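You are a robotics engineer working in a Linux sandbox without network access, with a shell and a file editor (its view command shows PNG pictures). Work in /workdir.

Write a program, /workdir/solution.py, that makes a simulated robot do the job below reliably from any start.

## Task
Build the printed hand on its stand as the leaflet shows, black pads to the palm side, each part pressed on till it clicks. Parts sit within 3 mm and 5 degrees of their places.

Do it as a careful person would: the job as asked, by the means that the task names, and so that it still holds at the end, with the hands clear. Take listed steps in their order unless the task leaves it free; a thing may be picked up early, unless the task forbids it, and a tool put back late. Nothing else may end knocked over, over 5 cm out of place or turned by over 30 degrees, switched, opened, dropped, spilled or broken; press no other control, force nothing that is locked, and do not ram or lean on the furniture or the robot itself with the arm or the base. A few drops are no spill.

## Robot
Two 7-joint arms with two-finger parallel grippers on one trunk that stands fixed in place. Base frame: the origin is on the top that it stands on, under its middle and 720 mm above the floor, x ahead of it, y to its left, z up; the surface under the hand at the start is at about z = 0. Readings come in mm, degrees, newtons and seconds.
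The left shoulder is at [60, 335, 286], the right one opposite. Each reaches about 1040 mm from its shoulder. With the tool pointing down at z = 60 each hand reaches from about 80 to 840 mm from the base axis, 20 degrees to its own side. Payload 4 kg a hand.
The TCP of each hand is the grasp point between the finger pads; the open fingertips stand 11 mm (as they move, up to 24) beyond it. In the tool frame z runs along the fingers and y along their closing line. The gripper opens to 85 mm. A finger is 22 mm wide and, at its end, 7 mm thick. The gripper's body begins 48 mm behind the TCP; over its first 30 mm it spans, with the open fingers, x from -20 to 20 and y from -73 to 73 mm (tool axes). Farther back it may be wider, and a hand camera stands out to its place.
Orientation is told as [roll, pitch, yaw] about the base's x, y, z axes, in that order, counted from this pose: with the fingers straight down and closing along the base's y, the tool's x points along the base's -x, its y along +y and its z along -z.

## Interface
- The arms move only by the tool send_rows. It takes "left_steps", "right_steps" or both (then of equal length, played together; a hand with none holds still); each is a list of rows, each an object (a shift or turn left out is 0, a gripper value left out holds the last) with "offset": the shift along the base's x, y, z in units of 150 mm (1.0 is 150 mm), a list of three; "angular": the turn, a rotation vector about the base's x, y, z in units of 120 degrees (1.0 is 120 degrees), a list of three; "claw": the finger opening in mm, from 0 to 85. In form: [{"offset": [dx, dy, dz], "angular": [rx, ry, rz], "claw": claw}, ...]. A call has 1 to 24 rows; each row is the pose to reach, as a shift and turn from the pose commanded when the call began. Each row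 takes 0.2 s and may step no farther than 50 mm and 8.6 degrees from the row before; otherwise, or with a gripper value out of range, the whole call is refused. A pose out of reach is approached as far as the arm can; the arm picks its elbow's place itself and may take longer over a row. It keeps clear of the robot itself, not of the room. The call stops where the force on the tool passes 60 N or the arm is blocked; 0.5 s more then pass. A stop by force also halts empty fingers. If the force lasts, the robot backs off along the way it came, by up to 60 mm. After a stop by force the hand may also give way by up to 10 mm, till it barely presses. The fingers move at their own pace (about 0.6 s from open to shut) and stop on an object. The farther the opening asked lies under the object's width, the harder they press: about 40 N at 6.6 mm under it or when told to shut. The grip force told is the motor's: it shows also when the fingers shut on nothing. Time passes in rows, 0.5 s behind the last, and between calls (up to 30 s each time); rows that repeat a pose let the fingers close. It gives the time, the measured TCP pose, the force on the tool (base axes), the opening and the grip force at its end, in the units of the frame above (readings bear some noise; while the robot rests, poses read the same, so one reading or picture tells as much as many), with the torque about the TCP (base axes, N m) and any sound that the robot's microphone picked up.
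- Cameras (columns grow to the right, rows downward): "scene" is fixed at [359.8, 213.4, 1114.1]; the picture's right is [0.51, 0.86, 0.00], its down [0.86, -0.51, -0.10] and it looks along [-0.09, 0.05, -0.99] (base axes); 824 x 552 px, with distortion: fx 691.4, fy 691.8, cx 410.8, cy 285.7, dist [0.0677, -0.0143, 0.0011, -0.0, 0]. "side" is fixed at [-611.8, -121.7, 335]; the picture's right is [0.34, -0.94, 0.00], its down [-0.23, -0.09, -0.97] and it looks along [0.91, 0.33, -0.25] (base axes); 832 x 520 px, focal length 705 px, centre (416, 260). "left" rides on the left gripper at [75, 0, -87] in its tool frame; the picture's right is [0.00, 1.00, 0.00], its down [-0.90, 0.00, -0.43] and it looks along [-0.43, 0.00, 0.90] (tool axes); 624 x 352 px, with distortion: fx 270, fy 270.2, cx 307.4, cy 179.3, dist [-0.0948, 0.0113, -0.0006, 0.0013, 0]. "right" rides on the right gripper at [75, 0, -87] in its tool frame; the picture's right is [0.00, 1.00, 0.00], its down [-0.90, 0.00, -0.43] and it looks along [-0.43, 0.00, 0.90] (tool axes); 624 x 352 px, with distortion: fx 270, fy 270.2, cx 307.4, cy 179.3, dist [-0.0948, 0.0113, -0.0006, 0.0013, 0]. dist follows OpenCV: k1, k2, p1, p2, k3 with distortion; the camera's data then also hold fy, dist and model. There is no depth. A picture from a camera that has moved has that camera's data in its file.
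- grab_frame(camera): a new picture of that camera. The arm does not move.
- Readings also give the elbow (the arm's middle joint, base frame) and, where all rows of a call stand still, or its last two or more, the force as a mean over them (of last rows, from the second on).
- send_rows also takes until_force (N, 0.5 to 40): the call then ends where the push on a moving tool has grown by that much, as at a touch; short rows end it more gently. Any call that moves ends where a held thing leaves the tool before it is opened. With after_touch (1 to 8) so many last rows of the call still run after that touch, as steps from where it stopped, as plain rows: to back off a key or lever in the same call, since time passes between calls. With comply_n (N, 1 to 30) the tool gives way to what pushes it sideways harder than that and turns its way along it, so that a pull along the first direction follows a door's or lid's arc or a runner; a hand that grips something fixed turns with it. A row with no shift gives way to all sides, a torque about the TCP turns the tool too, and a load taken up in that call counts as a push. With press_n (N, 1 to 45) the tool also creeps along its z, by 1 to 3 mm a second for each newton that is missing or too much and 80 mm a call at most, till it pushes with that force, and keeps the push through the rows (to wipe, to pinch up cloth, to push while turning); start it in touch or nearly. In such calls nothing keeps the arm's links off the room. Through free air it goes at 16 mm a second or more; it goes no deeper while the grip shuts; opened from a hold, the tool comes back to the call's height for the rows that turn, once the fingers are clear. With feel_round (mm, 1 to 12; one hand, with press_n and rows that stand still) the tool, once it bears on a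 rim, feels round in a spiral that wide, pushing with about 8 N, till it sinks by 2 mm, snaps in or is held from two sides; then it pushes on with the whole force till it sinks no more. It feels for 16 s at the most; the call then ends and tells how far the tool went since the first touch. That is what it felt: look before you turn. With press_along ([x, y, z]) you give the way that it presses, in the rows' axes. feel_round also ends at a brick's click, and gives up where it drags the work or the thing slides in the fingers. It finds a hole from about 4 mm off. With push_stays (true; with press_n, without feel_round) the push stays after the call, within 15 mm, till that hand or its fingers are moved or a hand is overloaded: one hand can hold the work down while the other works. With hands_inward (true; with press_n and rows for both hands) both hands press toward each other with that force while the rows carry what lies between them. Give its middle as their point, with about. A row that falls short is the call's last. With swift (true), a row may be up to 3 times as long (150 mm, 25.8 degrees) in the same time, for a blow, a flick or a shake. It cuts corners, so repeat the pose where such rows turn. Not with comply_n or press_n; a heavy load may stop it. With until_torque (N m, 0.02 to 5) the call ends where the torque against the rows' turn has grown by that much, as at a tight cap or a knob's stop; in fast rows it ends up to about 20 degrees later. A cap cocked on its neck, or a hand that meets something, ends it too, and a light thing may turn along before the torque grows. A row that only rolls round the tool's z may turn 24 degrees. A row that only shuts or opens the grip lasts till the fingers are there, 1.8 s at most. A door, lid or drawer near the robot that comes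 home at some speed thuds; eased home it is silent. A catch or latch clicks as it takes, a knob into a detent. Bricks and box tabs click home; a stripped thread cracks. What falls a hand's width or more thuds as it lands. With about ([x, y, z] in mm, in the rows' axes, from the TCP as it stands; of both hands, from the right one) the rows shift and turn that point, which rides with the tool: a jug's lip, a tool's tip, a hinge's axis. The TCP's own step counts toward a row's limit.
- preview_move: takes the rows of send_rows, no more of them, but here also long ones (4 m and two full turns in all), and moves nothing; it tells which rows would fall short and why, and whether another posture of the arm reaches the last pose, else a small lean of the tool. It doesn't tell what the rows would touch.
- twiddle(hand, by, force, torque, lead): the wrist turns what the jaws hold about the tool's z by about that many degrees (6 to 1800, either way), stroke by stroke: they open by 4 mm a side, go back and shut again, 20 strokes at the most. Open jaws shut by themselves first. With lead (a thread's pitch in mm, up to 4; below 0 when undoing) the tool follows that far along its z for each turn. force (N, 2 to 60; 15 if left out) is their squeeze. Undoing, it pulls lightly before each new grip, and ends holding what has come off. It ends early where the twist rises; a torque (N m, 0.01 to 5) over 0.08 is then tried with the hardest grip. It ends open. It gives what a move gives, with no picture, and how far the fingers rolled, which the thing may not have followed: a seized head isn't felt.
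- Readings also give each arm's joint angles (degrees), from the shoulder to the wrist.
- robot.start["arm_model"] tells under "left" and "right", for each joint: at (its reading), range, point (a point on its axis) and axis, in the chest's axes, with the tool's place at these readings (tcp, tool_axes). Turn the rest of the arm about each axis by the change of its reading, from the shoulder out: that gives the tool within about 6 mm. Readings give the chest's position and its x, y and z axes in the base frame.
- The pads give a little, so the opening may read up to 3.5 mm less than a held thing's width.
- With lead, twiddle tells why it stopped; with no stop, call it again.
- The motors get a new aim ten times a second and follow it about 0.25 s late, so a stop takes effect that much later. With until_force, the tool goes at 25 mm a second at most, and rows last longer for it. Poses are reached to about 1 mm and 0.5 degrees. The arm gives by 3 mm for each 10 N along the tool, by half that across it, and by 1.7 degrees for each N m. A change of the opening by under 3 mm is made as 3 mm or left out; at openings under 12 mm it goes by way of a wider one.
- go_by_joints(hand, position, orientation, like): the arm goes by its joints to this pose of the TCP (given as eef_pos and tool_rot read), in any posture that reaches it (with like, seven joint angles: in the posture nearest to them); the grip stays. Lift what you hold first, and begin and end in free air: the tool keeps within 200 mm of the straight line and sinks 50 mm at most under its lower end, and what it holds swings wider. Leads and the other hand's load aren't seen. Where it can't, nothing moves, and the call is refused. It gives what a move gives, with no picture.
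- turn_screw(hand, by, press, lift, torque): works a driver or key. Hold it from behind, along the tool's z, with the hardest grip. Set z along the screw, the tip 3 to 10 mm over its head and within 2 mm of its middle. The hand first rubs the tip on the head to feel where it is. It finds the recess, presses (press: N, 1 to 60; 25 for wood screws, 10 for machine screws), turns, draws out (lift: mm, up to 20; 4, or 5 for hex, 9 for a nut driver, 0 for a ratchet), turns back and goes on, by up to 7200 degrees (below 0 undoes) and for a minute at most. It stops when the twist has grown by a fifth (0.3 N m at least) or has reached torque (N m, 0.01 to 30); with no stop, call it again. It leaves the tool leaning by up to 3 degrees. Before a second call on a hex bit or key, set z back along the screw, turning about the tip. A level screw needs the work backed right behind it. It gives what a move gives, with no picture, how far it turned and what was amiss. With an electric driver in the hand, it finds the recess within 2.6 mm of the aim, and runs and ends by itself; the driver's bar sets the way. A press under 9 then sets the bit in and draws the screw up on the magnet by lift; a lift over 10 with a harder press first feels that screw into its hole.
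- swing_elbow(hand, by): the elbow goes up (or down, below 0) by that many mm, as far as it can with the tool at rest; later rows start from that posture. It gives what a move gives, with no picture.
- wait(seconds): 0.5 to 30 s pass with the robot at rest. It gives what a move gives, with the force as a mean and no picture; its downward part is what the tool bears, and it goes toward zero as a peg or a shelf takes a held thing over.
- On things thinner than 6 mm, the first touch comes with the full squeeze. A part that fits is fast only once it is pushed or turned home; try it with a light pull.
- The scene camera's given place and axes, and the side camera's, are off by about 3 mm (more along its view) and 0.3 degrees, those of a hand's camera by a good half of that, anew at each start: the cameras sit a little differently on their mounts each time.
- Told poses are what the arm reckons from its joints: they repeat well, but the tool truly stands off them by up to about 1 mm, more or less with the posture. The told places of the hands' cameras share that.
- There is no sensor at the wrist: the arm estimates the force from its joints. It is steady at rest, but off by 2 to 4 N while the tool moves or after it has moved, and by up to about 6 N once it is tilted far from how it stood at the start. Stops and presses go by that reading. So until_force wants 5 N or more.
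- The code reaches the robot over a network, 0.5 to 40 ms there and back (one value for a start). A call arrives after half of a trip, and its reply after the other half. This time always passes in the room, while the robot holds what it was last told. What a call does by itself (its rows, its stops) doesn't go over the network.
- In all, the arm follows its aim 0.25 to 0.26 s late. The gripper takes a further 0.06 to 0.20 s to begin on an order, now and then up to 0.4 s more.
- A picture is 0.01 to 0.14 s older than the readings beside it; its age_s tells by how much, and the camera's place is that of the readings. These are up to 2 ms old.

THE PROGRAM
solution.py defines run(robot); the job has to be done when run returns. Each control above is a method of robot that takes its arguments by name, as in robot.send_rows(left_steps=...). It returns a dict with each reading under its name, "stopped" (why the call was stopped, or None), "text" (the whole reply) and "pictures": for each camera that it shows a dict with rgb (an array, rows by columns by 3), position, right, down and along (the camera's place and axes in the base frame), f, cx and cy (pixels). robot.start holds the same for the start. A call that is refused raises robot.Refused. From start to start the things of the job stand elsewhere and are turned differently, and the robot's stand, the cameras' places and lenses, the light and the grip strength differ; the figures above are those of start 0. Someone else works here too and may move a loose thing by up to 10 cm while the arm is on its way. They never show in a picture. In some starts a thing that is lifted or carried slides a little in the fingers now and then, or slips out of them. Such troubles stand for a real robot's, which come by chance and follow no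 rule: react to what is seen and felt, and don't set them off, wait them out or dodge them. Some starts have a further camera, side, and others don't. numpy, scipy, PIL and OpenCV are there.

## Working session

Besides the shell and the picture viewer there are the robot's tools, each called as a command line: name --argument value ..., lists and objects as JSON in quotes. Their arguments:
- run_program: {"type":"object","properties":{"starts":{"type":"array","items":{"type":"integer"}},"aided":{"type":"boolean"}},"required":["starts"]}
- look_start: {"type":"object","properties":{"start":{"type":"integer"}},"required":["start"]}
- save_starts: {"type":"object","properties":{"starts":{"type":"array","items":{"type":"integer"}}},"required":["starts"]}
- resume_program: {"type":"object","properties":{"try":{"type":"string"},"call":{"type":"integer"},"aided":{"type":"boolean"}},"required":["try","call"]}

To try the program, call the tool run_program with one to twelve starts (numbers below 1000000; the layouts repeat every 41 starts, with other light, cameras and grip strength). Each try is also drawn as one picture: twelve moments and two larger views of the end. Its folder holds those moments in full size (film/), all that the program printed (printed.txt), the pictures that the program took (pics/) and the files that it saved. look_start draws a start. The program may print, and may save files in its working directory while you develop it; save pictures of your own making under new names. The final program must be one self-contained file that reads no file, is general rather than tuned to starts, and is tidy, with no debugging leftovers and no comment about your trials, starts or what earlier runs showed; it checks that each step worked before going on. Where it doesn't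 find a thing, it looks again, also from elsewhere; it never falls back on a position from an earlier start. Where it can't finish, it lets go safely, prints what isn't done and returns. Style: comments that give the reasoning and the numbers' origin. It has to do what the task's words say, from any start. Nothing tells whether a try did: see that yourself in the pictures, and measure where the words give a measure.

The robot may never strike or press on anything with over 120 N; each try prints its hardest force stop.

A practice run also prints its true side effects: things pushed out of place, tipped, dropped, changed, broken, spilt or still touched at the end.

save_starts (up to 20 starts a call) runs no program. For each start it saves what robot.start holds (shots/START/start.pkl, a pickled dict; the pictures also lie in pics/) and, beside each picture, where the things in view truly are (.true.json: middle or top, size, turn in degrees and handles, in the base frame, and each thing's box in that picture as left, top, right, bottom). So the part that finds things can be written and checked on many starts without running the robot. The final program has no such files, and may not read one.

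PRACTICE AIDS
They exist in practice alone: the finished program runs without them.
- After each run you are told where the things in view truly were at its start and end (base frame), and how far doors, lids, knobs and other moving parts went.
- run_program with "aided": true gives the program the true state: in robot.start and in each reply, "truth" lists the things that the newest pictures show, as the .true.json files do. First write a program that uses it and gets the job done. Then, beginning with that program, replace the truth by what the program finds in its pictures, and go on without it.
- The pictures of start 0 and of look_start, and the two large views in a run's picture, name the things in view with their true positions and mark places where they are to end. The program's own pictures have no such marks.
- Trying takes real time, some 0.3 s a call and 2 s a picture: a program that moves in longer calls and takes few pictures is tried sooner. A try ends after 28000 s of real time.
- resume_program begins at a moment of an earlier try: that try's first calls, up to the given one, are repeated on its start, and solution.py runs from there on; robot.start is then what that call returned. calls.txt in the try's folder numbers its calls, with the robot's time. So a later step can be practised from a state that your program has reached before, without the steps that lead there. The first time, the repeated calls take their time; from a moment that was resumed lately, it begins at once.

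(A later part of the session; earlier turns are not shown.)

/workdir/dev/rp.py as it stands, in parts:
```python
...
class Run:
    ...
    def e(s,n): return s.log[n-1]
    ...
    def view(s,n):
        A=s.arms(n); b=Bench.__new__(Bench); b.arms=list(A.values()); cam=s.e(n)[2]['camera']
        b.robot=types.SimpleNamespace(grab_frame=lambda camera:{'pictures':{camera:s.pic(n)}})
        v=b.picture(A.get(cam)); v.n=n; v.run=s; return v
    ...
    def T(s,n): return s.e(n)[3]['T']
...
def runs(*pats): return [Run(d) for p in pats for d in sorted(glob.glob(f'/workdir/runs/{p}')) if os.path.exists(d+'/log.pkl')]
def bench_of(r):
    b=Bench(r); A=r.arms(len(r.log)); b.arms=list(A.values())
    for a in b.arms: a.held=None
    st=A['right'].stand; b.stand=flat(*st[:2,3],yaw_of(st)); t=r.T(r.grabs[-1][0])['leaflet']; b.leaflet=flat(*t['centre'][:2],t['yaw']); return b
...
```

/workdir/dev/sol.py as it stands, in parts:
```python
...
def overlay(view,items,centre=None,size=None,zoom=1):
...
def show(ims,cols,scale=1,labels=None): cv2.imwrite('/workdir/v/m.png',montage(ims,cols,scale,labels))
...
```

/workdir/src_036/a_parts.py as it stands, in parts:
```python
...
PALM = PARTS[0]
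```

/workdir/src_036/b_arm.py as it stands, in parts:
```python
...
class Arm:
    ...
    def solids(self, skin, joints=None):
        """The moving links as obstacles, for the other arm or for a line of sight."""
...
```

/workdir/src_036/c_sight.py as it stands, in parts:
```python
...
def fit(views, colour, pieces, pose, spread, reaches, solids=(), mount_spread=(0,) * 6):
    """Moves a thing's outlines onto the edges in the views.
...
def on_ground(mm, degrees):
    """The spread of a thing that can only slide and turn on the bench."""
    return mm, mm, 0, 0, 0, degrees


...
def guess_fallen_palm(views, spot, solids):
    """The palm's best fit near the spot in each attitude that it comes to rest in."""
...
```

```bash
cd /workdir && cat src/d_bench.py; cat dev/pfall.py dev/pdrop.py dev/ed.py
```

```text
# ---------------------------------------------------------------------- bench

PATCH = SQUARE * (15, 15, 0)    # as much of the bench as a part covers


class Thing:
    """A loose part on the bench, as far as it is known."""

    def __init__(self, colour, pose, part=None, sure=False):
        self.colour, self.pose, self.part = colour, pose, part
        self.sure = sure        # whether its kind, place and pad side are settled
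        self.seen = []          # its last blobs in the hand cameras' pictures
        self.sights = 0         # how many such have agreed so far
        self.eyes = []          # where it has been looked at from

    def middle(self):
        return moved(self.pose, [self.part.middle if self.part else (0, 0, 18)])[0]

    def standing(self):
        return upright(self.pose)

    def solids(self, skin):
        if self.sure:
            return self.part.solids(self.pose, skin)
        if self.part is PALM:
            return [box(self.pose, (-75, -13, 0), (75, 13, PALM.height), 3 * skin)]
        if self.part:
            return self.part.solids(self.pose, 3 * skin)
        return [box(self.pose, (-9, -9, 0), (9, 9, 46), 5 * skin)]

    def extent(self, solids):
        """Points that must all show for it to show whole; the stand's plate may hide its foot."""
        if self.part is PALM:
            top = corners((-47, 0, 47), (-13, 13), [Palm.TOP])
            return moved(self.pose, top if self.standing() else PALM.balls()[:, :3])
        height = self.part.height if self.part else 42
        points = moved(self.pose, corners((-9, 9), (-9, 9), (2, 18, height)))
        points[:, 2] = np.maximum(points[:, 2], PLATE[2] + 2)
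        # Its place and height may be rough, but it is surely not inside anything else, nor does
        # it reach up to the palm if it has rolled under that.
        gaps = np.minimum(distance(points, solids), distance(points * (1, 1, 1.4), solids))
        return points[gaps >= min(1, gaps.max())]

    def in_sight(self, view, solids):
        return view.resolves(self.middle()) and view.shows(self.extent(solids), solids).all()

    def identify(self, blob, guess, limit, lead):
        """Weighs a new sight of it with the last three, or alone: it may have been nudged since.

        The best guess must cost less than `limit`. It is sure once it beats each rival clearly
        in one view at least. A wrong guess seldom stays the best for long, so the `lead` needed
        is shared out among up to six sights.
        """
        for seen in [self.seen[-3:] + [blob]] + [[blob]] * bool(self.seen):
            best, *others = guess(seen)
            if best.cost < limit:
                self.part, self.pose, self.seen = best.part, best.pose, seen
                self.sights = self.sights + 1 if len(seen) > 1 else 1
                # Of a fallen part it is enough to know which end is its foot.
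                axes = np.s_[:3, 1 if self.standing() else 2:3]
                rivals = [other for other in others if other.part is not best.part
                          or (other.pose * best.pose)[axes].sum(0).min() < 0.75]
                self.sure = self.sights > 1 and all(
                    (rival.costs - best.costs).max() > lead / min(self.sights, 6)
                    for rival in rivals)
                return True
        return False


class Bench:
    """What stands where, kept up to date from every picture."""

    def __init__(self, robot):
        self.robot = robot
        self.arms = [Arm(robot, side) for side in ("left", "right")]
        self.stand = self.leaflet = None
        self.things, self.built = [], []
        self.unseen = np.zeros((0, 3))      # where a missing part could still be
        self.handled = False                # till something is, the palm can't have fallen over

    def other(self, arm):
        return self.arms[arm is self.arms[0]]

    def find(self, part):
        return next((thing for thing in self.things if thing.sure and thing.part is part), None)

    def coloured(self, colour):
        return [thing for thing in self.things if thing.colour == colour]

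    def missing(self):
        return [part for part in PARTS if part not in self.built]

    def loose(self, colour):
        taken = self.built + [arm.held for arm in self.arms]
        return [part for part in PARTS if part.colour == colour and part not in taken]

    def solids(self, spare, skip=(), stand=None):
        """All but the moving arms. With spare = 1 each is grown by how ill its place is known."""
        stand = self.stand if stand is None else stand
        solids = trunk_solids(6 * spare) + stand_solids(stand, spare)
        solids += leaflet_solids(self.leaflet, 9 * spare)
        for arm in self.arms:
            solids += arm.pillar(6 * spare)
        for part in self.built:
            solids += part.solids(stand @ part.seat, 0.5 * spare)
        for thing in self.things:
            solids += thing.solids(1.5 * spare) if thing not in skip else []
        return solids

    def grid(self, pitch, z, inset=0):
        return moved(self.stand, corners(*(np.arange(low + inset, high - inset, pitch)
                                           for low, high in zip(TABLE_LOW, TABLE_HIGH)), [z]))

    def picture(self, arm=None):
        """A new view from that arm's camera, or else from the fixed one."""
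        name = arm.side if arm else "scene"
        blinds = [solid for each in self.arms if each is not arm for solid in each.solids(0)]
        if arm:
            blinds += finger_solids(arm.pose, arm.opening) + arm.solids(0)[:1]
        for each in self.arms:
            blinds += each.held.solids(each.pose @ each.hold, 8) if each.held else []
        return View(self.robot.grab_frame(camera=name)["pictures"][name], blinds, arm)

    def look(self, arm=None):
        view = self.picture(arm)
        self.take_in(view)
        return view

    def take_in(self, view):
        self.take_in_palm(view)
        for colour in HUES:
            self.take_in_colour(view, colour)
        around = [view.shows(self.unseen + way, self.solids(0)) for way in PATCH]
        self.unseen = self.unseen[~(np.all(around, 0) & view.resolves(self.unseen))]
        view.channels.clear()       # things keep their views, and these would take 5 MB each

    def take_in_palm(self, view):
        if not self.loose("white"):
            return
        thing = next((thing for thing in self.things if thing.part is PALM), None)
        if not thing:
            pose = find_palm(view, self.grid(100, 0, 40), self.solids(0))
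            if pose is None and self.handled:
                pose = find_fallen_palm(view, self.grid(4, PALM.width / 2), self.solids(0))
            if pose is None:
                return
            thing = Thing("white", pose, PALM)
            self.things.append(thing)
        solids = self.solids(0, [thing])
        if thing.sure or not (view.exact and thing.in_sight(view, solids)):
            return
        thing.eyes.append(view.pose[:3, 3])
        # Seen end on, it fits both ways round to within 10 %; from a side they differ by 25 %.
        fits = thing.identify(view, lambda views: guess_palm(views, thing.pose, solids),
                              limit=PALM.faint(thing.pose), lead=0.33)
        # From some sides the bench shines like its top, so one bad look doesn't rule it out.
        if not fits and len(thing.eyes) > thing.sights + 1:
            self.things.remove(thing)

    def take_in_colour(self, view, colour):
        """Forgets what is no longer there, notes what is new, and examines what shows whole."""
        parts, found = self.loose(colour), list(blobs(view, colour))
        screens = self.solids(0.5, self.coloured(colour))
        for thing in self.coloured(colour):
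            there = any(covers(blob, thing.middle()) for blob in found)
            if not parts or (not there and thing.in_sight(view, screens)):
                self.things.remove(thing)
        for blob in sorted(found, key=lambda blob: -blob.area) if parts else []:
            if any(covers(blob, moved(self.stand @ part.seat, [part.middle])[0])
                   for part in self.built if part.colour == colour):
                continue
            owners = [thing for thing in self.coloured(colour) if covers(blob, thing.middle())]
            owners = owners or self.note(blob, colour)
            if not (owners and view.exact and owners[0].in_sight(view, screens)):
                continue
            for thing in owners:
                thing.eyes.append(view.pose[:3, 3])
            # Rough sightings may well be of one and the same thing; two examined ones are not.
            thing = max(owners, key=attrgetter("sights"))
            if thing.sure or sum(bool(each.seen) for each in owners) > 1:
                continue
            # A pad that is seen squarely covers 10 to 30 % of a part. Chance makes up to 6 % after
            # two sights, and 2 % after four.
            if thing.identify(blob, lambda seen: guess_part(parts, seen, self),
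                              limit=0.15, lead=0.16):
                self.settle_twins(thing, owners)

    def note(self, blob, colour):
        """Makes a new thing of a blob, unless it is a glimpse of something known."""
        view = blob.view
        spot = view.on_level(blob.pixel, 18)
        at = moved(inverse(self.stand), [spot])[0, :2]
        known = leaflet_solids(self.leaflet, 4) + trunk_solids(4)
        for thing in self.coloured(colour):
            known += thing.solids(4 if thing.sure else 1)
        for part in set(self.built) - {PALM}:
            known += part.solids(self.stand @ part.seat, 8 * (part.colour == colour))
        # The smallest part shows 300 square mm; a third of it may do.
        if (blob.area > 100 * view.scale(spot) ** 2 and ((TABLE_LOW < at) & (at < TABLE_HIGH)).all()
                and view.resolves(spot) and view.shows([spot], known)[0]):
            self.things.append(Thing(colour, shift(*spot[:2])))
            return self.things[-1:]
        return []

    def settle_twins(self, thing, owners):
        """No two things stand on one spot, and there is only one of each part."""
        for other in self.coloured(thing.colour):
            if other is thing:
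                continue
            if other in owners or length(other.middle() - thing.middle()) < 16:
                self.things.remove(other)
            elif thing.sure and other.sure and other.part is thing.part:
                other.sure, other.seen, other.eyes = False, [], []
from fake import *
def setup(seed):
    g=np.random.default_rng(seed); n=seed%41; r=Fake(n); j=FJob(r); j.n=n; j.log=['']; j.bench.look=lambda *a:None
    j.get_bearings(); b=j.bench; old=b.find(PALM); src=old.middle() if old else b.stand[:3,3]; b.things=[t for t in b.things if t is not old]
    if seed>40000:
        P=np.load(f'/workdir/runs/035_start{seed}/palm.npy'); b.things=[t for t in b.things if distance(t.middle()[None],PALM.solids(P,0))[0]>8]
    else:
        S=b.solids(0)
        while True:
            c=src+g.uniform()*(b.stand[:3,3]-src)+g.normal(0,60,3)
            P=flat(*c[:2],g.uniform(0,360))@PALM.grounded([spin([90,0,0]),spin([-90,0,0]),Palm.ON_EDGE][g.choice(3,p=[.42,.42,.16])])
            pts=moved(P,np.vstack([PALM.body,PALM.balls()[:,:3],corners(range(-44,48,10),[0],range(30,95,8)),corners(range(-25,26,10),[0],(0,10,20)),corners((55,65,75),[0],(28,38,48))])); pts[:,2]=np.maximum(pts[:,2],5)
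            a=moved(inverse(b.stand),[c])[0,:2]
            if distance(pts,S).min()>2 and (a>TABLE_LOW+30).all() and (a<TABLE_HIGH-30).all(): break
    b.things.append(Thing('white',P,PALM)); return j,P
def one(seed):
    j,P=setup(seed); b=j.bench; t0=time.time()
    try:
        for i in range(9):
            j.add(PALM)
            if PALM in b.built: break
    except (Setback,AssertionError) as e: j.log.append(repr(e)[-30:])
    return PALM in b.built,f'{seed} {P[:2,3].round()} up{P[2,:3].round(1)} cpu{time.time()-t0:.0f} '+' '.join(j.log)
if __name__=='__main__':
    from multiprocessing import Pool
    for ok,l in Pool(2).imap(one,[int(a) for a in sys.argv[1:]]): print('ok' if ok else 'FAIL',l[:130],flush=True)
# ---- forced palm drops (practice only)
_carry=Job.carry; _drops=[]
def _palm(j,arm):
    for c in (None,arm): j.bench.picture(c)
    return _S.T['white palm']
def _carry2(j,arm,pose):
    g=np.random.default_rng(_S.n+int(abs(arm.pose[0,3]*100))); part=arm.held
    if _S.tag=='press_on' and part is PALM and len(_drops)<_MAX:
        goal=pose@inverse(arm.hold); route=j.plan.route(arm,goal,j.plan.obstacles(arm,resting=False))
        if not route: return _carry(j,arm,pose)
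        k=min(g.integers(len(route)),g.integers(len(route)))
        for p,q in route[:k]: arm.swing(p,q)
        q=arm.joints+g.uniform(0.05,0.8)*(route[k][1]-arm.joints); arm.swing(arm.forward(q[None])[0][0]@spin([g.uniform(-7,7),g.uniform(-5,5),0]),q)
        arm.fingers(part.width+10); arm.fingers(0); _drops.append(1); _p('DROPPED',arm.pose[:3,3],_palm(j,arm)); _after(j,arm); raise Setback('dropped')
    _carry(j,arm,pose)
Job.carry=_carry2
_MAX=2
def _after(j,arm): pass
def sub(f,*pairs):
    f='/workdir/'+f; s=open(f).read()
    for a,b in zip(pairs[::2],pairs[1::2]):
        assert a in s,(f,a); s=s.replace(a,b)
    open(f,'w').write(s)
def cut(f,a,b,new):
    f='/workdir/'+f; s=open(f).read(); i=s.index(a); j=s.index(b,i) if b else len(s)
    open(f,'w').write(s[:i]+new+s[j:])
```

```bash
cd /workdir && cat dev/rp.py; cat dev/t_p6.py; cat dev/why.py; cat dev/hook.py | head -80; ls runs | grep 036
```

```text
# replay helpers: views of a logged run
from sol import *
import os,types
BYOWN={p.name:p for p in PARTS}; TN={p.name:n for n,p in BYNAME.items()}
class Run:
    def __init__(s,name):
        s.dir=glob.glob(f'/workdir/runs/*{name}')[-1] if not os.path.isdir(name) else name; s.name=os.path.basename(s.dir).replace('start','')
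        s.log=pickle.load(open(s.dir+'/log.pkl','rb')); s.start=pickle.load(open(s.dir+'/start.pkl','rb'))
        s.files=[f for f in sorted(glob.glob(s.dir+'/pics/*.png'),key=lambda f:int(os.path.basename(f).split('_')[0])) if not os.path.basename(f).startswith('000')]
        s.grabs=[e for e in s.log if e[1]=='grab_frame']; assert len(s.files)==len(s.grabs),(len(s.files),len(s.grabs))
        s.file={e[0]:f for e,f in zip(s.grabs,s.files)}
        s.last=[e for e in s.log if e[5]][-1][5]
    def e(s,n): return s.log[n-1]
    def pic(s,n): return dict(s.e(n)[3]['cam'],rgb=cv2.imread(s.file[n])[...,::-1])
    def arms(s,n):
        out={}
        rd=next((e[3] for e in s.log[:n][::-1] if isinstance(e[3],dict) and 'left_eef_pos' in e[3]),s.start)
        for side in('left','right'):
            a=Arm(s,side); a.read(rd); st=s.e(n)[5][side]
            a.pose,a.hold,a.held,a.opening=st[0],st[3],BYOWN.get(st[4]),st[5]; a.mount,a.stand=s.last[side][1:3]; out[side]=a
        return out
    def view(s,n):
        A=s.arms(n); b=Bench.__new__(Bench); b.arms=list(A.values()); cam=s.e(n)[2]['camera']
        b.robot=types.SimpleNamespace(grab_frame=lambda camera:{'pictures':{camera:s.pic(n)}})
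        v=b.picture(A.get(cam)); v.n=n; v.run=s; return v
    def tagged(s,*tags): return [e[0] for e in s.grabs if e[4] in tags]
    def T(s,n): return s.e(n)[3]['T']
    def true(s,n,part):
        t=s.T(n)[TN[part.name]]; return shift(z=t['centre'][2]-part.height/2 if t['centre'][2]>part.height/2+2 else 0)@flat(*t['centre'][:2],t['yaw'])@shift(-14.3*(part is PALM))
def runs(*pats): return [Run(d) for p in pats for d in sorted(glob.glob(f'/workdir/runs/{p}')) if os.path.exists(d+'/log.pkl')]
def bench_of(r):
    b=Bench(r); A=r.arms(len(r.log)); b.arms=list(A.values())
    for a in b.arms: a.held=None
    st=A['right'].stand; b.stand=flat(*st[:2,3],yaw_of(st)); t=r.T(r.grabs[-1][0])['leaflet']; b.leaflet=flat(*t['centre'][:2],t['yaw']); return b
def terr(r,n,t):
    P=r.true(n,t.part); return np.r_[(t.pose-P)[:2,3],wrap(yaw_of(t.pose)-yaw_of(P))]
from rp import *
ims=[];labs=[]
for r in runs('036*'):
    for l in open(r.dir+'/out.txt'):
        if 'SETBACK' in l and 'palm' in l:
            n=int(l[1:].split()[0])
            if 'met some' in l:
                e=r.e(n-1); s='left' if 'left_steps' in e[2] else 'right'; a=Arm(r,s); a.read(e[3]); p0=e[5][s][0]; goal=p0[:3,3]+150*np.array(e[2][s+'_steps'][-1]['offset'])
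                print(r.name,n,'short %.1f'%length(goal-a.pose[:3,3]),'lean %.0f'%lean_of(a.pose),'camz %.0f'%(a.pose@a.camera)[2,3],'tcpz %.0f'%a.pose[2,3],'open',a.opening,'F',e[3][s+'_wrist_force'],'M',e[3][s+'_ft_torque'])
                v=r.view(n-2)
            elif "isn't where" in l: v=r.view(max(e[0] for e in r.grabs if e[0]<=n))
            else: continue
            ims.append(overlay(v,[])); labs.append(f'{r.name} {n} {l.split("SETBACK")[1][:22]}')
show(ims,4,.6,labs)
from fake import *
class Stop(Exception): pass
def names(s,arm,skip=None):
    b=s.bench; N=['foot','plate','tube','head']+['stand']*3+['leaf']*4+['pillarL']*4+['pillarR']*4
    for p in b.built: N+=['B:'+p.name]*len(p.solids(np.eye(4),0))
    for t in b.things:
        if t is not skip: N+=[t.part.name]*len(t.solids(0))
    return N+['wall']*3+['other']*5
def explain(s,arm,tools,op,skip=None):
    S=s.obstacles(arm,skip); N=names(s,arm,skip); B=gripper_balls(op); P=moved(tools,B[:,:3])
    D=np.array([distance(P,[x])-B[:,3] for x in S]); i,j,k=np.unravel_index(D.argmin(),D.shape)
    q,g=arm.posture(tools); L=np.array([s.link_room(arm,q,[x]).min() for x in S]); p=arm.polar(tools[:1])[0].round().astype(int)
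    return f"{arm.side[0]} r{p[1]} tw{p[3]}"+(f" hand {D.min():.1f} {N[i]} {B[k].round().astype(int).tolist()}" if D.min()<0 else '')+(f" link {L.min():.0f} {N[L.argmin()]}" if L.min()<0 else '')+('' if g.all() else ' X')
add=Job.add
def add2(s,part):
    try: add(s,part)
    except Setback as e:
        t=s.bench.find(part); o=f'{s.n} {e} '
        if t:
            o+=f'{len(s.plan.ways_to_lift(t,grips_for(t)))} {xyyaw(t.pose).round()}'
            o+='\n   '+' | '.join(explain(s.plan,a,np.array([shift(z=z)@a.stand@part.seat@g.tool for z in(0,30,65)]),part.width+12) for a in s.bench.arms for g in part.grips if g.direct and lean_of(g.tool)<1)
        else: o+=str([a.polar(a.aim[None])[0].round().tolist() for a in s.bench.arms])
        raise Stop(o)
Job.add=add2
def g2(n):
    try: return go(int(n))
    except Stop as e: return str(e)
from multiprocessing import Pool
for l in Pool(2).imap(g2,sys.argv[1:]): print(l,flush=True)
# ---- development hook
import pickle, sys, time, traceback
np.set_printoptions(suppress=True,precision=1,linewidth=200)
_TN={'palm':'white palm','thumb link':'red thumb link','thumb tip':'red thumb tip'}
class _Spy:
    def __init__(s,r):
        s._r=r; s.start=r.start; s.Refused=r.Refused; s.n=0; s.log=[]; s.T={}; s.tag=''; s.clock=0; s._note(r.start); s.extra={}
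    def _note(s,r):
        for t in r.get('truth') or []: s.T[t['name']]=t
        s.clock=r.get('clock',s.clock)
    def __getattr__(s,name):
        f=getattr(s._r,name)
        def call(**k):
            s.n+=1
            try: r=f(**k)
            except s.Refused as e:
                _p('REFUSED',name,e,k if name=='go_by_joints' else ''); s.log.append((s.n,name,k,str(e),s.tag,{})); raise
            s._note(r); c={a:b for a,b in r.items() if a not in('pictures','text')}; c['T']=dict(s.T)
            if name=='grab_frame': c['cam']={a:b for a,b in r['pictures'][k['camera']].items() if a!='rgb'}
            s.log.append((s.n,name,k,c,s.tag,{a.side:(a.pose,a.mount,a.stand,a.hold,a.held and a.held.name,a.opening) for a in _J.bench.arms}))
            odd={a:b for a,b in c.items() if b is not None and not a.startswith(('left_','right_','chest','clock','truth','stopped in','T','cam','taken','left joints','right joints'))}
            odd.pop('stops so far',0)
            if odd and 'as much as' not in str(odd) and 'it sank' not in str(odd): _p('  reply',name,str(odd).replace('; the commanded pose is now the measured one','')[:230])
            return r
        return call
def _p(*a): print(f'[{_S.n} {_S.clock:.0f}]',*a,file=_out,flush=True)
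def _err(part,pose):
    t=_S.T.get(_TN.get(part.name,part.name))
    if not t: return ''
    c=moved(pose,[(14.3*(part is PALM),0,part.height/2)])[0]
    return f"err{(c-t['centre'])@pose[:3,:3]} yaw{wrap(yaw_of(pose)-t['yaw']):.0f} tilt{np.degrees(np.arccos(min(1,pose[2,2]))):.0f}/{t['tilt']}"
def _wrap(cls,name,after):
    f=getattr(cls,name)
    def g(self,*a,**k):
        old=_S.tag; _S.tag=name
        try: r=f(self,*a,**k)
        except Setback as e:
            if name in('add','get_bearings','empty_hands'): _p('SETBACK',e)
            raise
        finally: _S.tag=old
        m=after(self,r,*a)
        if m: _p(name,m)
        return r
    setattr(cls,name,g)
def _six(p): return np.r_[p[:3,3],spin_of(p)]
_fit=fit
def fit(*a,**k):
    global _F
    _F=_fit(*a,**k); return _F
def _things(j): return ' '.join(t.colour[0]+(str(t.part.step) if t.part else '')+'?%d,%d'%tuple(t.pose[:2,3]) for t in j.bench.things if not t.sure)+f' sure {sum(t.sure for t in j.bench.things)}+{len(j.bench.built)}'
def _surv(j,r,part):
    if part is PALM:
        for t in j.bench.things:
            if t.sure: _p('   ',t.part.name,_err(t.part,t.pose),len(t.eyes))
    return part.name+' '+_things(j)
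_wrap(Job,'calibrate',lambda j,r,arm,*a:f"{arm.side} mount {_six(arm.mount).round(2).tolist()} stand {_six(arm.stand).round(2).tolist()} leaflet {_six(inverse(flat(*_S.T['leaflet']['centre'][:2],_S.T['leaflet']['yaw']))@j.bench.leaflet) if 'leaflet' in _S.T else ''} {_things(j)}")
_wrap(Job,'survey',_surv)
_wrap(Job,'inspect',lambda j,r,*a:f'{r} {j.busy and j.busy.side} '+_things(j))
_wrap(Job,'search',lambda j,r,*a:f'{r} {len(j.bench.unseen)} '+_things(j))
_wrap(Job,'recheck',lambda j,r,arm,t:f'{_err(t.part,t.pose)} {_F[2]:.2f}')
_wrap(Job,'measure_hold',lambda j,r,arm:f'{_err(arm.held,arm.pose@arm.hold)} {_F[2]:.2f} change {_six(inverse(_S.log[-1][5][arm.side][3])@arm.hold)[[0,2,4]]} w{arm.opening}')
_wrap(Job,'lift',lambda j,r,t,w:f'{r} {t.part.name} {w.arm.side} lean{lean_of(w.grip.tool):.0f}/{lean_of(w.arm.pose):.0f} wid{w.grip.width:.0f} open{w.opening} cost{w.cost:.0f} w{w.arm.opening}')
_wrap(Job,'set_down',lambda j,r,*a:_things(j))
_wrap(Job,'press_on',lambda j,r,arm:f'{j.bench.built[-1].name} {_err(j.bench.built[-1],arm.stand@j.bench.built[-1].seat)}')
_wrap(Job,'add',lambda *a:None); _wrap(Job,'empty_hands',lambda *a:None)
def _at(a,r,*x):
    if a.held and _S.tag=='press_on' and r is not False: return f"{str(r)[-5:] if len(str(r))<9 else 'FEEL'} at {(inverse(a.stand@a.held.seat)@a.pose@a.hold)[:3,3]} F{_S.log[-1][3][a.side+'_wrist_force']}"
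_wrap(Arm,'touch',_at); _wrap(Arm,'press',_at)
_run=run
def run(robot):
    global _S,_J,_out,Job
    _out=open('out.txt','w'); _S=_Spy(robot); _J=Job(_S); t=time.time()
    try:
        Job=lambda r:_J; _run(_S)
    except BaseException as e: traceback.print_exc(file=_out); print('CRASH',repr(e))
    print('built',len(_J.bench.built),'clock',_S.clock,'real',round(time.time()-t),'cpu',round(time.process_time()))
    pickle.dump(_S.log,open('log.pkl','wb')); pickle.dump({k:v for k,v in robot.start.items()},open('start.pkl','wb')); _out.close()
036_start41000
036_start41003
036_start41012
036_start41017
036_start41022
036_start41026
036_start41029
036_start41036
```

```bash
cd /workdir && sed -n 95,330p src/c_sight.py
```

```text
    points, normals, signs = [np.zeros((0, 3))], [np.zeros((0, 2))], [np.zeros(0)]
    for piece in pieces:
        if not faces(piece, pose, camera[:3, 3]):
            continue
        pixels = view.pixels(moved(pose, piece.corners), camera)
        loop, outward = hull(pixels)
        run = np.r_[0, np.cumsum(length(np.diff(pixels[loop], axis=0)))]
        at = np.arange(1, run[-1], max(2, run[-1] / 160))
        along = np.transpose([np.interp(at, run, axis) for axis in piece.corners[loop].T])
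        spots = view.pixels(moved(pose, along), camera)
        keep = np.ones(len(at), bool)
        for other in piece.hidden:
            if faces(other, pose, camera[:3, 3]):
                cover = view.pixels(moved(pose, other.corners), camera)
                edge, out = hull(cover)
                keep &= ((spots[:, None] - cover[edge[1:]]) * out).sum(2).max(1) > 2
        points.append(along[keep])
        normals.append(outward[np.searchsorted(run, at[keep]) - 1])
        signs.append(np.full(keep.sum(), piece.sign))
    return np.vstack(points), np.vstack(normals), np.concatenate(signs)


def edges(image, pixels, normals, signs, reach):
    """How far along each normal the picture has its edge, and whether it has one at all."""
    steps = np.arange(-np.ceil(reach) - 1.5, np.ceil(reach) + 1.6, 0.5)
    profile = sample(image, pixels[:, None] + steps[:, None] * normals[:, None])
    drop = profile[:, :-4] + profile[:, 1:-3] - profile[:, 3:-1] - profile[:, 4:]
    drop = np.where(signs[:, None], drop * signs[:, None], np.abs(drop)) / 3
    before, here, after = drop[:, :-2], drop[:, 1:-1], drop[:, 2:]
    steps = steps[3:-3]
    peaks = here * (here >= before) * (here > after) * np.exp(-(steps / reach) ** 2)
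    best = np.arange(len(pixels)), peaks.argmax(1)
    bend = np.minimum(before[best] - 2 * here[best] + after[best], -1e-6)
    offsets = steps[best[1]] + np.clip(0.25 * (before[best] - after[best]) / bend, -0.25, 0.25)
    return offsets, peaks[best] > 1.1       # grey levels a pixel; the grain gives under one


def nudge(change):
    return shift(*change[:3]) @ spin(change[3:6])


Fit = namedtuple("Fit", "pose mount missed")    # missed: the share of the outline without an edge


def fit(views, colour, pieces, pose, spread, reaches, solids=(), mount_spread=(0,) * 6):
    """Moves a thing's outlines onto the edges in the views.

    The spreads tell how far the thing (along and about its axes, set level) and the camera on
    its mount may well be off; each round looks for edges within the next of `reaches` pixels.
    """
    spread = np.r_[spread, mount_spread].astype(float)
    change, steps = np.zeros(12), np.eye(12)[spread > 0] * 0.01
    level = shift(*pose[:3, 3]) @ flat(yaw=yaw_of(pose))
    attitude = inverse(level) @ pose

    def placed(change):
        return level @ nudge((change * spread)[:6]) @ attitude, nudge((change * spread)[6:])

    for reach in reaches:
        matches, looked = [], 0
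        thing, mount = placed(change)
        for view in views:
            points, normals, signs = rim(view, view.pose @ mount, pieces, thing)
            pixels = view.pixels(moved(thing, points), view.pose @ mount)
            offsets, found = edges(view.channel(colour), pixels, normals, signs, reach)
            shown = view.shows(moved(thing, points), solids)
            looked, keep = looked + shown.sum(), shown & found
            matches.append((view, points[keep], normals[keep],
                            (pixels + offsets[:, None] * normals)[keep]))

        def gaps(change):
            thing, mount = placed(change)
            return np.concatenate(
                [((view.pixels(moved(thing, points), view.pose @ mount) - edge) * normals).sum(1)
                 for view, points, normals, edge in matches])

        gap, step = gaps(change), np.zeros(len(steps))
        slopes = np.transpose([(gaps(change + little) - gap) * 100 for little in steps])
        for _ in range(4):
            # Wrong edges get little weight. Neighbouring points err together, so each one
            # counts as good to a whole pixel only.
            weighted = slopes.T / (1 + ((gap + slopes @ step) / (0.35 * reach)) ** 2)
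            step = -np.linalg.solve(weighted @ slopes + np.eye(len(steps)),
                                    weighted @ gap + change[spread > 0])
        change[spread > 0] += step
    # Ten more points count as missed, so that a mere glimpse proves nothing.
    return Fit(*placed(change), 1 - (np.abs(gap + slopes @ step) < 1.3).sum() / (looked + 10))


def bright_rectangles(view, piece, area, solids=(), pegs=()):
    """Poses at which a level, rectangular piece best meets edges on all four of its sides.

    `area` holds the corners of the ground to search. Places before or behind the solids are
    left out. The yaw is found modulo 180. In a shadow the edges fade, but a row of `pegs` along
    the piece still shows as dark dots; it counts as much as the edges.
    """
    grain, (half_x, half_y, z) = 2.5, piece.corners.max(0)
    x, y = np.meshgrid(*(np.arange(a, b, grain) for a, b in zip(area.min(0)[:2], area.max(0)[:2])))
    level = np.dstack([x, y, np.full_like(x, z)])
    image = sample(view.channel("white"), view.pixels(level))      # as seen from straight above
    image = cv2.GaussianBlur(np.log(image + 15), (0, 0), 0.8)
    eye, few = view.pose[:3, 3], level[::6, ::6]
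    beyond = eye + (few - eye) * eye[2] / (eye[2] - z)
    shown = view.shows(beyond.reshape(-1, 3), solids).reshape(few.shape[:2]).astype(np.uint8)
    slopes, yaws = np.dstack(np.gradient(image)[::-1]), np.arange(-180, 0, 5)
    # The lesser of the two curvatures: a dot has both, an edge or a line only one.
    (yy, xy), (_, xx) = map(np.gradient, np.gradient(image))
    dots = np.tanh(cv2.dilate(xx + yy - np.hypot(xx - yy, 2 * xy), np.ones((3, 3))) / 0.04)
    patch = np.dstack(np.meshgrid(*[np.arange(-33, 34) * grain] * 2))
    scores = np.zeros((len(yaws),) + x.shape, np.float32)
    for score, yaw in zip(scores, yaws):
        axes = flat(yaw=yaw)[:2, :2].T.astype(np.float32)
        for (out, along), half, span in ((axes, half_x, half_y), (axes[::-1], half_y, half_x)):
            sides = np.exp(-((np.abs(patch @ out) - half) / 2) ** 2)
            sides *= np.abs(patch @ along) < span - 2
            sides *= np.sign(patch @ out) / sides.sum()
            # Any step of 10 % in brightness counts fully, so a few harsh edges don't win.
            score -= cv2.filter2D(np.tanh(slopes @ out / 0.02), -1, sides) / 2
        if pegs:
            steps = np.round(np.outer(pegs, axes[0, ::-1]) / grain).astype(int)
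            score += np.min([np.roll(dots, -step, (0, 1)) for step in steps], 0)
    best = scores.max(0) * cv2.resize(shown, x.shape[::-1], interpolation=cv2.INTER_NEAREST)
    # Three sides of four, as at the end of any bright bar, score 0.75; grain makes dots of 0.15.
    least = 0.95 if pegs else 0.8
    peaks = np.argwhere((best == cv2.dilate(best, np.ones((13, 13)))) & (best > least))
    return [flat(x[j, i], y[j, i], yaws[scores[:, j, i].argmax()])
            for j, i in peaks[np.argsort(-best[tuple(peaks.T)])][:3]]


def on_ground(mm, degrees):
    """The spread of a thing that can only slide and turn on the bench."""
    return mm, mm, 0, 0, 0, degrees


def find_stand(view):
    """The stand is a black block on a pale plate, somewhere before the robot."""
    for pose in bright_rectangles(view, STAND[0], corners((0, 780), (-720, 720), [0])):
        best = fit([view], "white", STAND, pose, on_ground(6, 4), (5, 3, 2))
        block, *plate = sample(view.channel("white"), view.pixels(
            moved(best.pose, [(0, 0, SEAT_HEIGHT), (-52, 0, 6), (52, 0, 6)])))
        if block < 0.5 * min(plate):
            return best.pose
    return None


def find_leaflet(views, stand):
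    """The leaflet is a white board behind the stand: brighter inside its rim than outside."""
    tries = stand @ np.array([flat(*place) for place in itertools.product(
        range(-220, 221, 11), range(160, 361, 9), range(-27, 28, 3))])
    border = np.array([side for k in np.linspace(-0.9, 0.9, 9)
                       for side in ((k, -1, 0), (k, 1, 0), (-1, k, 0), (1, k, 0))])
    rims = [moved(tries @ BOARD, border * BOARD_HALF + mm * np.trunc(border)) for mm in (-7, 7)]
    scores = 0
    for view in views:
        inner, outer = map(view.pixels, rims)
        image = np.log(view.channel("white") + 15)
        step = np.clip(sample(image, inner) - sample(image, outer) - 0.08, -0.1, 0.2)
        scores = scores + (step * view.frames(inner) * view.frames(outer)).sum(1)
    pieces = [Piece(moved(BOARD, SQUARE * BOARD_HALF), 1)]
    return fit(views, "white", pieces, tries[scores.argmax()], (15, 15, 0, 0, 0, 4), (8, 5, 4),
               trunk_solids(0)).pose


# A patch of one colour: its convex outline, middle and area, and a cut-out (1 on it, 0 off it).
Blob = namedtuple("Blob", "view outline pixel area origin share", defaults=[None] * 5)


def middle_of(pixels):
    sums = cv2.moments(cv2.convexHull(pixels.astype(np.float32)))
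    return np.array([sums["m10"], sums["m01"]]) / max(sums["m00"], 1)


def blobs(view, colour):
    amount = view.channel(colour)
    # The parts' saturation is 0.6 to 0.95; that of floor and walls stays under 0.4.
    mask = (amount > 9) & (amount > 0.42 * view.rgb.max(2))
    count, labels, stats, _ = cv2.connectedComponentsWithStats(mask.astype(np.uint8))
    # Measured against the colour close by, a shaded face counts as fully as a lit one.
    share = np.clip(amount / (0.7 * np.maximum(cv2.dilate(amount, np.ones((7, 7))), 16)), 0, 1)
    for label in range(1, count):
        left, top, width, height, area = stats[label]
        x, y = max(left - 30, 0), max(top - 30, 0)
        window = np.s_[y:top + height + 30, x:left + width + 30]
        own = (labels[window] == label).astype(np.uint8)
        # A part's side can lie in deep shadow, but its top is always lit.
        if area >= 25 and (amount[window] * own).max() > 22:
            outline = (cv2.convexHull(cv2.findNonZero(own)) + (x, y)).astype(np.float32)
            yield Blob(view, outline, middle_of(outline), area, np.array([x, y]),
                       share[window] * cv2.dilate(own, np.ones((7, 7))))


def covers(blob, point):
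    """Whether the point shows on the blob, give or take what the camera's place is off by."""
    inside = cv2.pointPolygonTest(blob.outline, blob.view.pixels([point])[0].tolist(), True)
    return inside / blob.view.scale(point) > (-2 if blob.view.exact else -9)


def misfit(blob, pieces, pose):
    """By what share of its area a blob differs from how a part would look at that pose."""
    drawn = np.zeros(np.array(blob.share.shape) * 2, np.uint8)
    pieces = [piece for piece in pieces if faces(piece, pose, blob.view.pose[:3, 3])]
    outlines = [blob.view.pixels(moved(pose, piece.corners)) for piece in pieces]
    # Each view is off by up to 2 mm with the arm's posture; that much of a shift is free.
    free = 2 * blob.view.scale(pose[:3, 3])
    origin = blob.origin - np.clip(blob.pixel - middle_of(np.vstack(outlines)), -free, free)
    for piece, pixels in zip(pieces, outlines):
        fine = np.round(np.clip((pixels - origin) * 2 + 0.5, -999, 999) * 16).astype(np.int32)
        cv2.fillConvexPoly(drawn, cv2.convexHull(fine), 255 * (piece.sign > 0), shift=4)
    drawn = cv2.GaussianBlur(cv2.resize(drawn, blob.share.shape[::-1]), (0, 0), 1.4)
    share = np.minimum(drawn / np.float32(0.75 * 255), 1)
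    # The 200 pixels added make a small, far blob count for less.
    return ((share - blob.share) ** 2).sum() / (blob.area + 200)


def outside(column, piece, pose):
    """The piece, cut off at an arm's column: the peg of a fallen link can hide in its foot."""
    out = (moved(pose, piece.corners) - column.pose[:3, 3]) * (1, 1, 0)
    push = unit(out) * np.maximum(column.skin - length(out), 0)[:, None]
    return piece._replace(corners=piece.corners + push @ pose[:3, :3])


Guess = namedtuple("Guess", "cost part pose costs")     # the cost is the mean of the views' costs


def guess_part(parts, seen, bench, tilt=0):
    """Which of the parts, all of one colour, the blobs may show, and how: the best guess first.

    Where none fits well upright they are tried lying, and at last a fingertip on its head.
    """
    def spot(z):
        return np.mean([blob.view.on_level(blob.pixel, z) for blob in seen], 0)

    def judged(part, pieces, pose):
        pieces = [outside(column, piece, pose) for piece in pieces]
        costs = np.array([misfit(blob, pieces, pose) for blob in seen])
        return Guess(costs.mean(), part, pose, costs)
```

```bash
cd /workdir && export OMP_NUM_THREADS=1 OPENBLAS_NUM_THREADS=1 && grep -h -E "palm|recheck|DROPPED" runs/036_start41012/out.txt | grep -v "^\[[0-9]* [0-9]*\]     " | cut -c1-170 | head -70
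```

```text
[75 255] survey palm  sure 15+0
[78 261] recheck err[ 2.1 -0.2  0. ] yaw0 tilt0/0 0.09
[80 264] recheck err[ 2.1 -0.2  0. ] yaw0 tilt0/0 0.18
[82 266] lift True palm left lean0/0 wid26 open42.0 cost1 w26.0
[87 270] DROPPED [324.9 457.5 160.4] {'name': 'white palm', 'centre': [244.0, 382.0, 13.0], 'size': [122.0, 26.0, 94.0], 'yaw': -90.0, 'tilt': 90, 'foot_top_z': [0.0, 26.
[94 294] survey palm  sure 15+0
[100 314] recheck err[-1.2 -0.  -2.4] yaw0 tilt91/90 0.22
[103 318] SETBACK the palm isn't where it was
[104 318] survey palm  sure 15+0
[106 322] recheck err[-0.7 -0.  -1.3] yaw-0 tilt91/90 0.20
[109 326] SETBACK the palm isn't where it was
[110 326] survey palm  sure 15+0
[112 330] recheck err[-0.4 -0.  -2.1] yaw-0 tilt91/90 0.22
[114 332] recheck err[-0.5 -0.1 -2.7] yaw-0 tilt91/90 0.31
[116 335] lift True palm right lean80/44 wid26 open42.0 cost423 w26.0
[129 364] survey palm y?659,685 sure 15+0
[132 376] recheck err[0.5 0.  0.1] yaw1 tilt66/66 0.15
[134 379] recheck err[0.3 0.2 0.4] yaw1 tilt66/66 0.28
[136 382] lift True palm left lean40/26 wid26 open42.0 cost26 w26.0
[149 404] survey palm  sure 15+0
[152 411] recheck err[ 0.  -0.6  0. ] yaw-0 tilt0/0 0.06
[154 414] recheck err[-0.2 -0.4  0. ] yaw-0 tilt0/0 0.11
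[165 440] survey palm  sure 15+0
[168 447] recheck err[ 0.6 -0.2 -0. ] yaw-0 tilt0/0 0.05
[170 449] recheck err[ 1.  -0.4 -0. ] yaw-0 tilt0/0 0.09
[172 452] lift True palm left lean0/0 wid26 open42.0 cost3 w26.0
[177 456] DROPPED [359.2 293.1 164.7] {'name': 'white palm', 'centre': [321.0, 182.0, 13.0], 'size': [122.0, 26.0, 94.0], 'yaw': -18.0, 'tilt': 90, 'foot_top_z': [0.0, 26
[184 471] survey palm r3?316,125 sure 14+0
[188 482] recheck err[ 0.2 -0.2  0. ] yaw-1 tilt86/90 0.32
[190 486] SETBACK the fingers met something on their way to the palm
[197 504] survey palm r3?315,126 sure 14+0
[202 528] SETBACK the palm isn't where it was
[203 528] survey palm r3?315,126 sure 14+0
[205 532] recheck err[ 1.7 -0.5 -0.4] yaw-1 tilt88/90 0.19
[207 536] SETBACK the fingers met something on their way to the palm
[214 559] survey palm  sure 15+0
[218 595] recheck err[ 0.4  0.3 -0.9] yaw-0 tilt90/90 0.07
[220 598] recheck err[0.9 0.3 0. ] yaw-0 tilt90/90 0.10
[224 603] SETBACK the fingers didn't close squarely on the palm
[231 620] survey palm  sure 15+0
[235 656] recheck err[ 0.7  0.7 -0.3] yaw-0 tilt91/90 0.14
[237 658] recheck err[ 0.8  0.7 -0.2] yaw-0 tilt91/90 0.14
[239 661] lift True palm right lean83/32 wid26 open42.0 cost283 w26.0
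```

```bash
cd /workdir && sed -n 330,444p src/c_sight.py; cat dev/sol.py
```

```text
        return Guess(costs.mean(), part, pose, costs)

    column = min(bench.arms, key=lambda arm: length(arm.base - spot(0))).pillar(0)[0]
    lying, rough, guesses = tilt == 90, [], []
    for part, quarter in itertools.product(parts, range(4 if lying else 1)):
        z = HALF if lying else part.middle[2]
        middle = spot(z + ground_at(bench.stand, spot(z + PLATE[2] / 2)))
        poses = [shift(*middle) @ flat(yaw=90 * quarter + yaw) @ spin([tilt, 0, 0])
                 @ shift(*-part.middle) for yaw in range(0, 90, 15)]
        bare = [piece for piece in part.pieces if piece.sign > 0]
        rough.append(min((judged(part, bare, pose) for pose in poses), key=BY_COST))
    for _, part, pose, _ in sorted(rough, key=BY_COST)[:2 + lying]:
        # It may also lie on a rounded corner, which is 1.7 mm farther out than a side.
        for turn in range(0, 360, 45 if lying else 90):
            start = shift(z=1.7 * (turn % 90 > 0)) @ pose @ flat(yaw=turn)
            best = fit([blob.view for blob in seen], part.colour, part.pieces, start,
                       on_ground(3, 10), (5, 3, 2), [column] * lying)
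            guesses.append(judged(part, part.pieces, best.pose))
    if tilt < 180 and min(guesses, key=BY_COST).cost > 0.06:
        lost = [part for part in parts if not bench.find(part)] or parts
        guesses += guess_part([part for part in lost if not (lying and part.pegged)], seen, bench,
                              tilt + 90)
    return sorted(guesses, key=BY_COST)


def fit_palm(views, pieces, starts, spread, solids):
    """The best fit from any of the starts; a view's cost is the share of the outline missed."""
    best = min((fit(views, "white", pieces, start, spread, (9, 5, 3, 2), solids)
                for start in starts), key=attrgetter("missed"))
    costs = np.array([fit([view], "white", pieces, best.pose, on_ground(1, 1), (2,), solids).missed
                      for view in views])
    return Guess(costs.mean(), PALM, best.pose, costs)


def guess_palm(views, pose, solids):
    """The palm's best fit near that pose, either way round."""
    if not upright(pose):
        return guess_fallen_palm(views, moved(pose, [PALM.middle])[0], solids)
    # It may have been placed 15 mm wrong, or a whole peg along; a fit only pulls it in by 6 mm.
    starts = np.array([pose @ shift(*way)
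                       for way in corners((0, -12, 12, -24, 24), (0, -10, 10), [0])])
    return sorted((fit_palm(views, PALM.pieces_at(pose), starts @ flat(yaw=yaw), on_ground(6, 5),
                            solids) for yaw in (0, 180)), key=BY_COST)


def guess_fallen_palm(views, spot, solids):
    """The palm's best fit near the spot in each attitude that it comes to rest in."""
    slides = corners(range(-32, 33, 4), range(-32, 33, 4), [0])

    def contrast(view, pose):
        """For each slide, how much of the outline has a step in brightness within 3 mm."""
        points, normals, signs = (each[::3] for each in rim(view, view.pose, PALM.pieces, pose))
        pixels = view.pixels(moved(pose, points) + slides[:, None])
        inner, outer = (sample(view.channel("white"), pixels + mm * view.scale(spot) * normals) + 15
                        for mm in (-3, 3))
        step = np.tanh(np.log(inner / outer) / 0.15)
        return np.where(signs, signs * step, np.abs(step)).sum(1) / (len(signs) + 1)

    guesses = []
    for attitude in (np.eye(4), spin([90, 0, 0]), spin([-90, 0, 0]), Palm.ON_EDGE):
        poses = [flat(*spot[:2], yaw) @ PALM.grounded(attitude) for yaw in range(0, 360, 10)]
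        scores = np.array([sum(contrast(view, pose) for view in views) for pose in poses])
        starts = [shift(*slides[scores[k].argmax()]) @ poses[k]
                  for k in np.argsort(-scores.max(1))[:4]]
        # Unless upright, it may be propped up on the stand's plate or on a small part.
        spread = on_ground(5, 5) if upright(attitude) else (5, 5, 2, 3, 3, 5)
        guesses.append(fit_palm(views, PALM.pieces, starts, spread, solids))
    return sorted(guesses, key=BY_COST)


def find_palm(view, area, solids):
    """The palm's top is a bright bar with four pegs; a lower one at its end is for the thumb."""
    for pose in bright_rectangles(view, PALM.pieces_at(np.eye(4))[0], area, solids, Palm.PEGS):
        best = guess_palm([view], pose, solids)[0]
        # Other things with a row of dots, such as the robot's own hands, miss 30 % or more.
        if best.cost < 0.26 and view.resolves(moved(best.pose, [PALM.middle])[0]):
            return best.pose
    return None


def find_fallen_palm(view, area, solids):
    """The bench is smooth, so it tries those of the points in `area` with most edges round them."""
    area = area[view.resolves(area)]
    area = area[view.shows(area, solids)]
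    slope = np.hypot(*np.gradient(np.log(view.channel("white") + 15)))
    marks = area[sample(slope, view.pixels(area)) > 0.03]
    for _ in range(3):
        if len(marks) < 10:
            break
        crowds = cKDTree(marks).query_ball_point(marks, 70, return_length=True)
        near = length(marks - marks[crowds.argmax()]) < 90
        best = guess_fallen_palm([view], marks[near].mean(0), solids)[0]
        # Some stretch of its outline fits nearly anything, so most of it must be in sight.
        if best.cost < 0.3 and view.shows(moved(best.pose, PALM.body), solids).mean() > 0.8:
            return best.pose
        marks = marks[~near]
    return None


def find_held(view, arm):
    """Where the part in the arm's fingers is now, or None if the picture doesn't tell.

    The jaws shade its sides, so only its ends count. One picture can't tell a slide along the
    line of sight; the part is taken to have gone the way its weight pulls.
    """
    part = arm.held
    view.blinds = [box(arm.pose @ flat(yaw=yaw), (-12, arm.opening / 2 - 3.2, -30), (12, 50, 60))
                   for yaw in (0, 180) if part is not PALM]
    fits = []
    for drop in (0, 4, 8, 12):
        pose = shift(z=-drop) @ arm.pose @ arm.hold
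        best = fit([view], part.colour, part.pieces_at(pose), pose, part.play, (7, 4, 3, 2))
        fits.append(best._replace(missed=best.missed + drop / 150))     # short slides are likelier
    best = min(fits, key=attrgetter("missed"))
    return best.pose if best.missed < part.faint(best.pose) else None
import sys,glob,json,pickle,time
sys.path.insert(0,'/workdir/dev')
for _f in sorted(glob.glob('/workdir/'+__import__('os').environ.get('SRC','src')+'/*.py')): exec(compile(open(_f).read(),_f,'exec'))
from montage import montage
from lay import truth
np.set_printoptions(suppress=True,precision=2,linewidth=190)
def start(s): return pickle.load(open(f'/workdir/shots/{s}/start.pkl','rb'))
def xyyaw(p): return np.r_[p[:2,3],yaw_of(p)]
def six(p): return np.r_[p[:3,3],spin_of(p)]
def overlay(view,items,centre=None,size=None,zoom=1):
    im=np.clip(view.rgb[...,::-1],0,255).astype(np.uint8); o=np.zeros(2)
    if centre is not None:
        c=view.pixels([centre])[0]; o=np.round(c)-size//2
        im=cv2.warpAffine(im,np.float32([[1,0,-o[0]],[0,1,-o[1]]]),(size,size))
    im=cv2.resize(im,None,fx=zoom,fy=zoom,interpolation=cv2.INTER_CUBIC)
    for pieces,pose,col in items:
        pts,n,sg=rim(view,view.pose,pieces,pose)
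        if not len(pts): continue
        P=moved(pose,pts)
        for p,ok in zip((view.pixels(P)-o+.5)*zoom-.5,view.shows(P)):
            x,y=np.round(p).astype(int)
            if ok and 0<=x<im.shape[1] and 0<=y<im.shape[0]: im[y:y+1+(zoom<2),x:x+1+(zoom<2)]=col
    return im
def show(ims,cols,scale=1,labels=None): cv2.imwrite('/workdir/v/m.png',montage(ims,cols,scale,labels))
BYNAME={{'palm':'white palm','thumb link':'red thumb link','thumb tip':'red thumb tip'}.get(p.name,p.name):p for p in PARTS}
def tpose(t): return shift(z=t['foot_top_z'][0] if 'foot_top_z' in t else 0)@flat(*t['centre'][:2],t['yaw'])@shift(-14.3*('palm' in t['name']))
```

```bash
cd /workdir/dev && export OMP_NUM_THREADS=1 OPENBLAS_NUM_THREADS=1 && cat > t_p7.py <<'E'
from rp import *
ims=[];labs=[]
for r in runs('036*'):
    b=bench_of(r); S=b.solids(0)
    for l in open(r.dir+'/out.txt'):
        if 'SETBACK' in l and 'palm' in l and ("isn't where" in l or 'squarely' in l):
            n=int(l[1:].split()[0]); m=max(e[0] for e in r.grabs if e[0]<=n); v=r.view(m); t=r.T(m)['white palm']
            before=[e[0] for e in r.grabs if e[0]<m and e[2]['camera']!='scene'][-3:]
            g=guess_fallen_palm([r.view(k) for k in before]+[v],np.array(t['centre']),S)[0]
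            f=fit([v],'white',PALM.pieces,g.pose,on_ground(2,4),(7,4,2),S)
            print(r.name,n,l.split('SETBACK')[1][:30].strip(),'missed %.2f'%f.missed,g.costs,t['centre'],t['tilt'],[r.T(k)['white palm']['centre'] for k in before[-1:]],[e[3].get(e[2] and ('left' if 'left_steps' in e[2] else 'right')+'_grip_width') for e in r.log[m:n]])
            ims.append(overlay(v,[(PALM.pieces,f.pose,(0,0,255))])); labs.append(f'{r.name} {n}')
show(ims,3,.8,labs)
E
python t_p7.py
```

```text
036_41000 244 the palm isn't where it was missed 0.47 [0.53 0.66 0.69 0.5 ] [203.0, 339.0, 13.0] 90 [[244.0, 386.0, 13.0]] []
036_41003 167 the palm isn't where it was missed 0.47 [0.19 0.17 0.12 0.46] [400.0, -16.0, 13.0] 90 [[404.0, -12.0, 13.0]] [42.4]
036_41012 103 the palm isn't where it was missed 0.44 [0.18 0.15 0.16 0.49] [245.0, 388.0, 13.0] 90 [[244.0, 382.0, 13.0]] [42.4]
036_41012 109 the palm isn't where it was missed 0.45 [0.47 0.09 0.12 0.68] [245.0, 394.0, 13.0] 90 [[245.0, 388.0, 13.0]] [42.4]
036_41012 202 the palm isn't where it was missed 0.13 [0.14 0.14 0.2  0.15] [321.0, 182.0, 13.0] 90 [[321.0, 182.0, 13.0]] []
036_41012 224 the fingers didn't close squa missed 0.07 [0.27 0.3  0.09 0.22] [321.0, 184.0, 13.0] 90 [[322.0, 182.0, 13.0]] [42.0, 21.2, 41.6, 41.6]
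```

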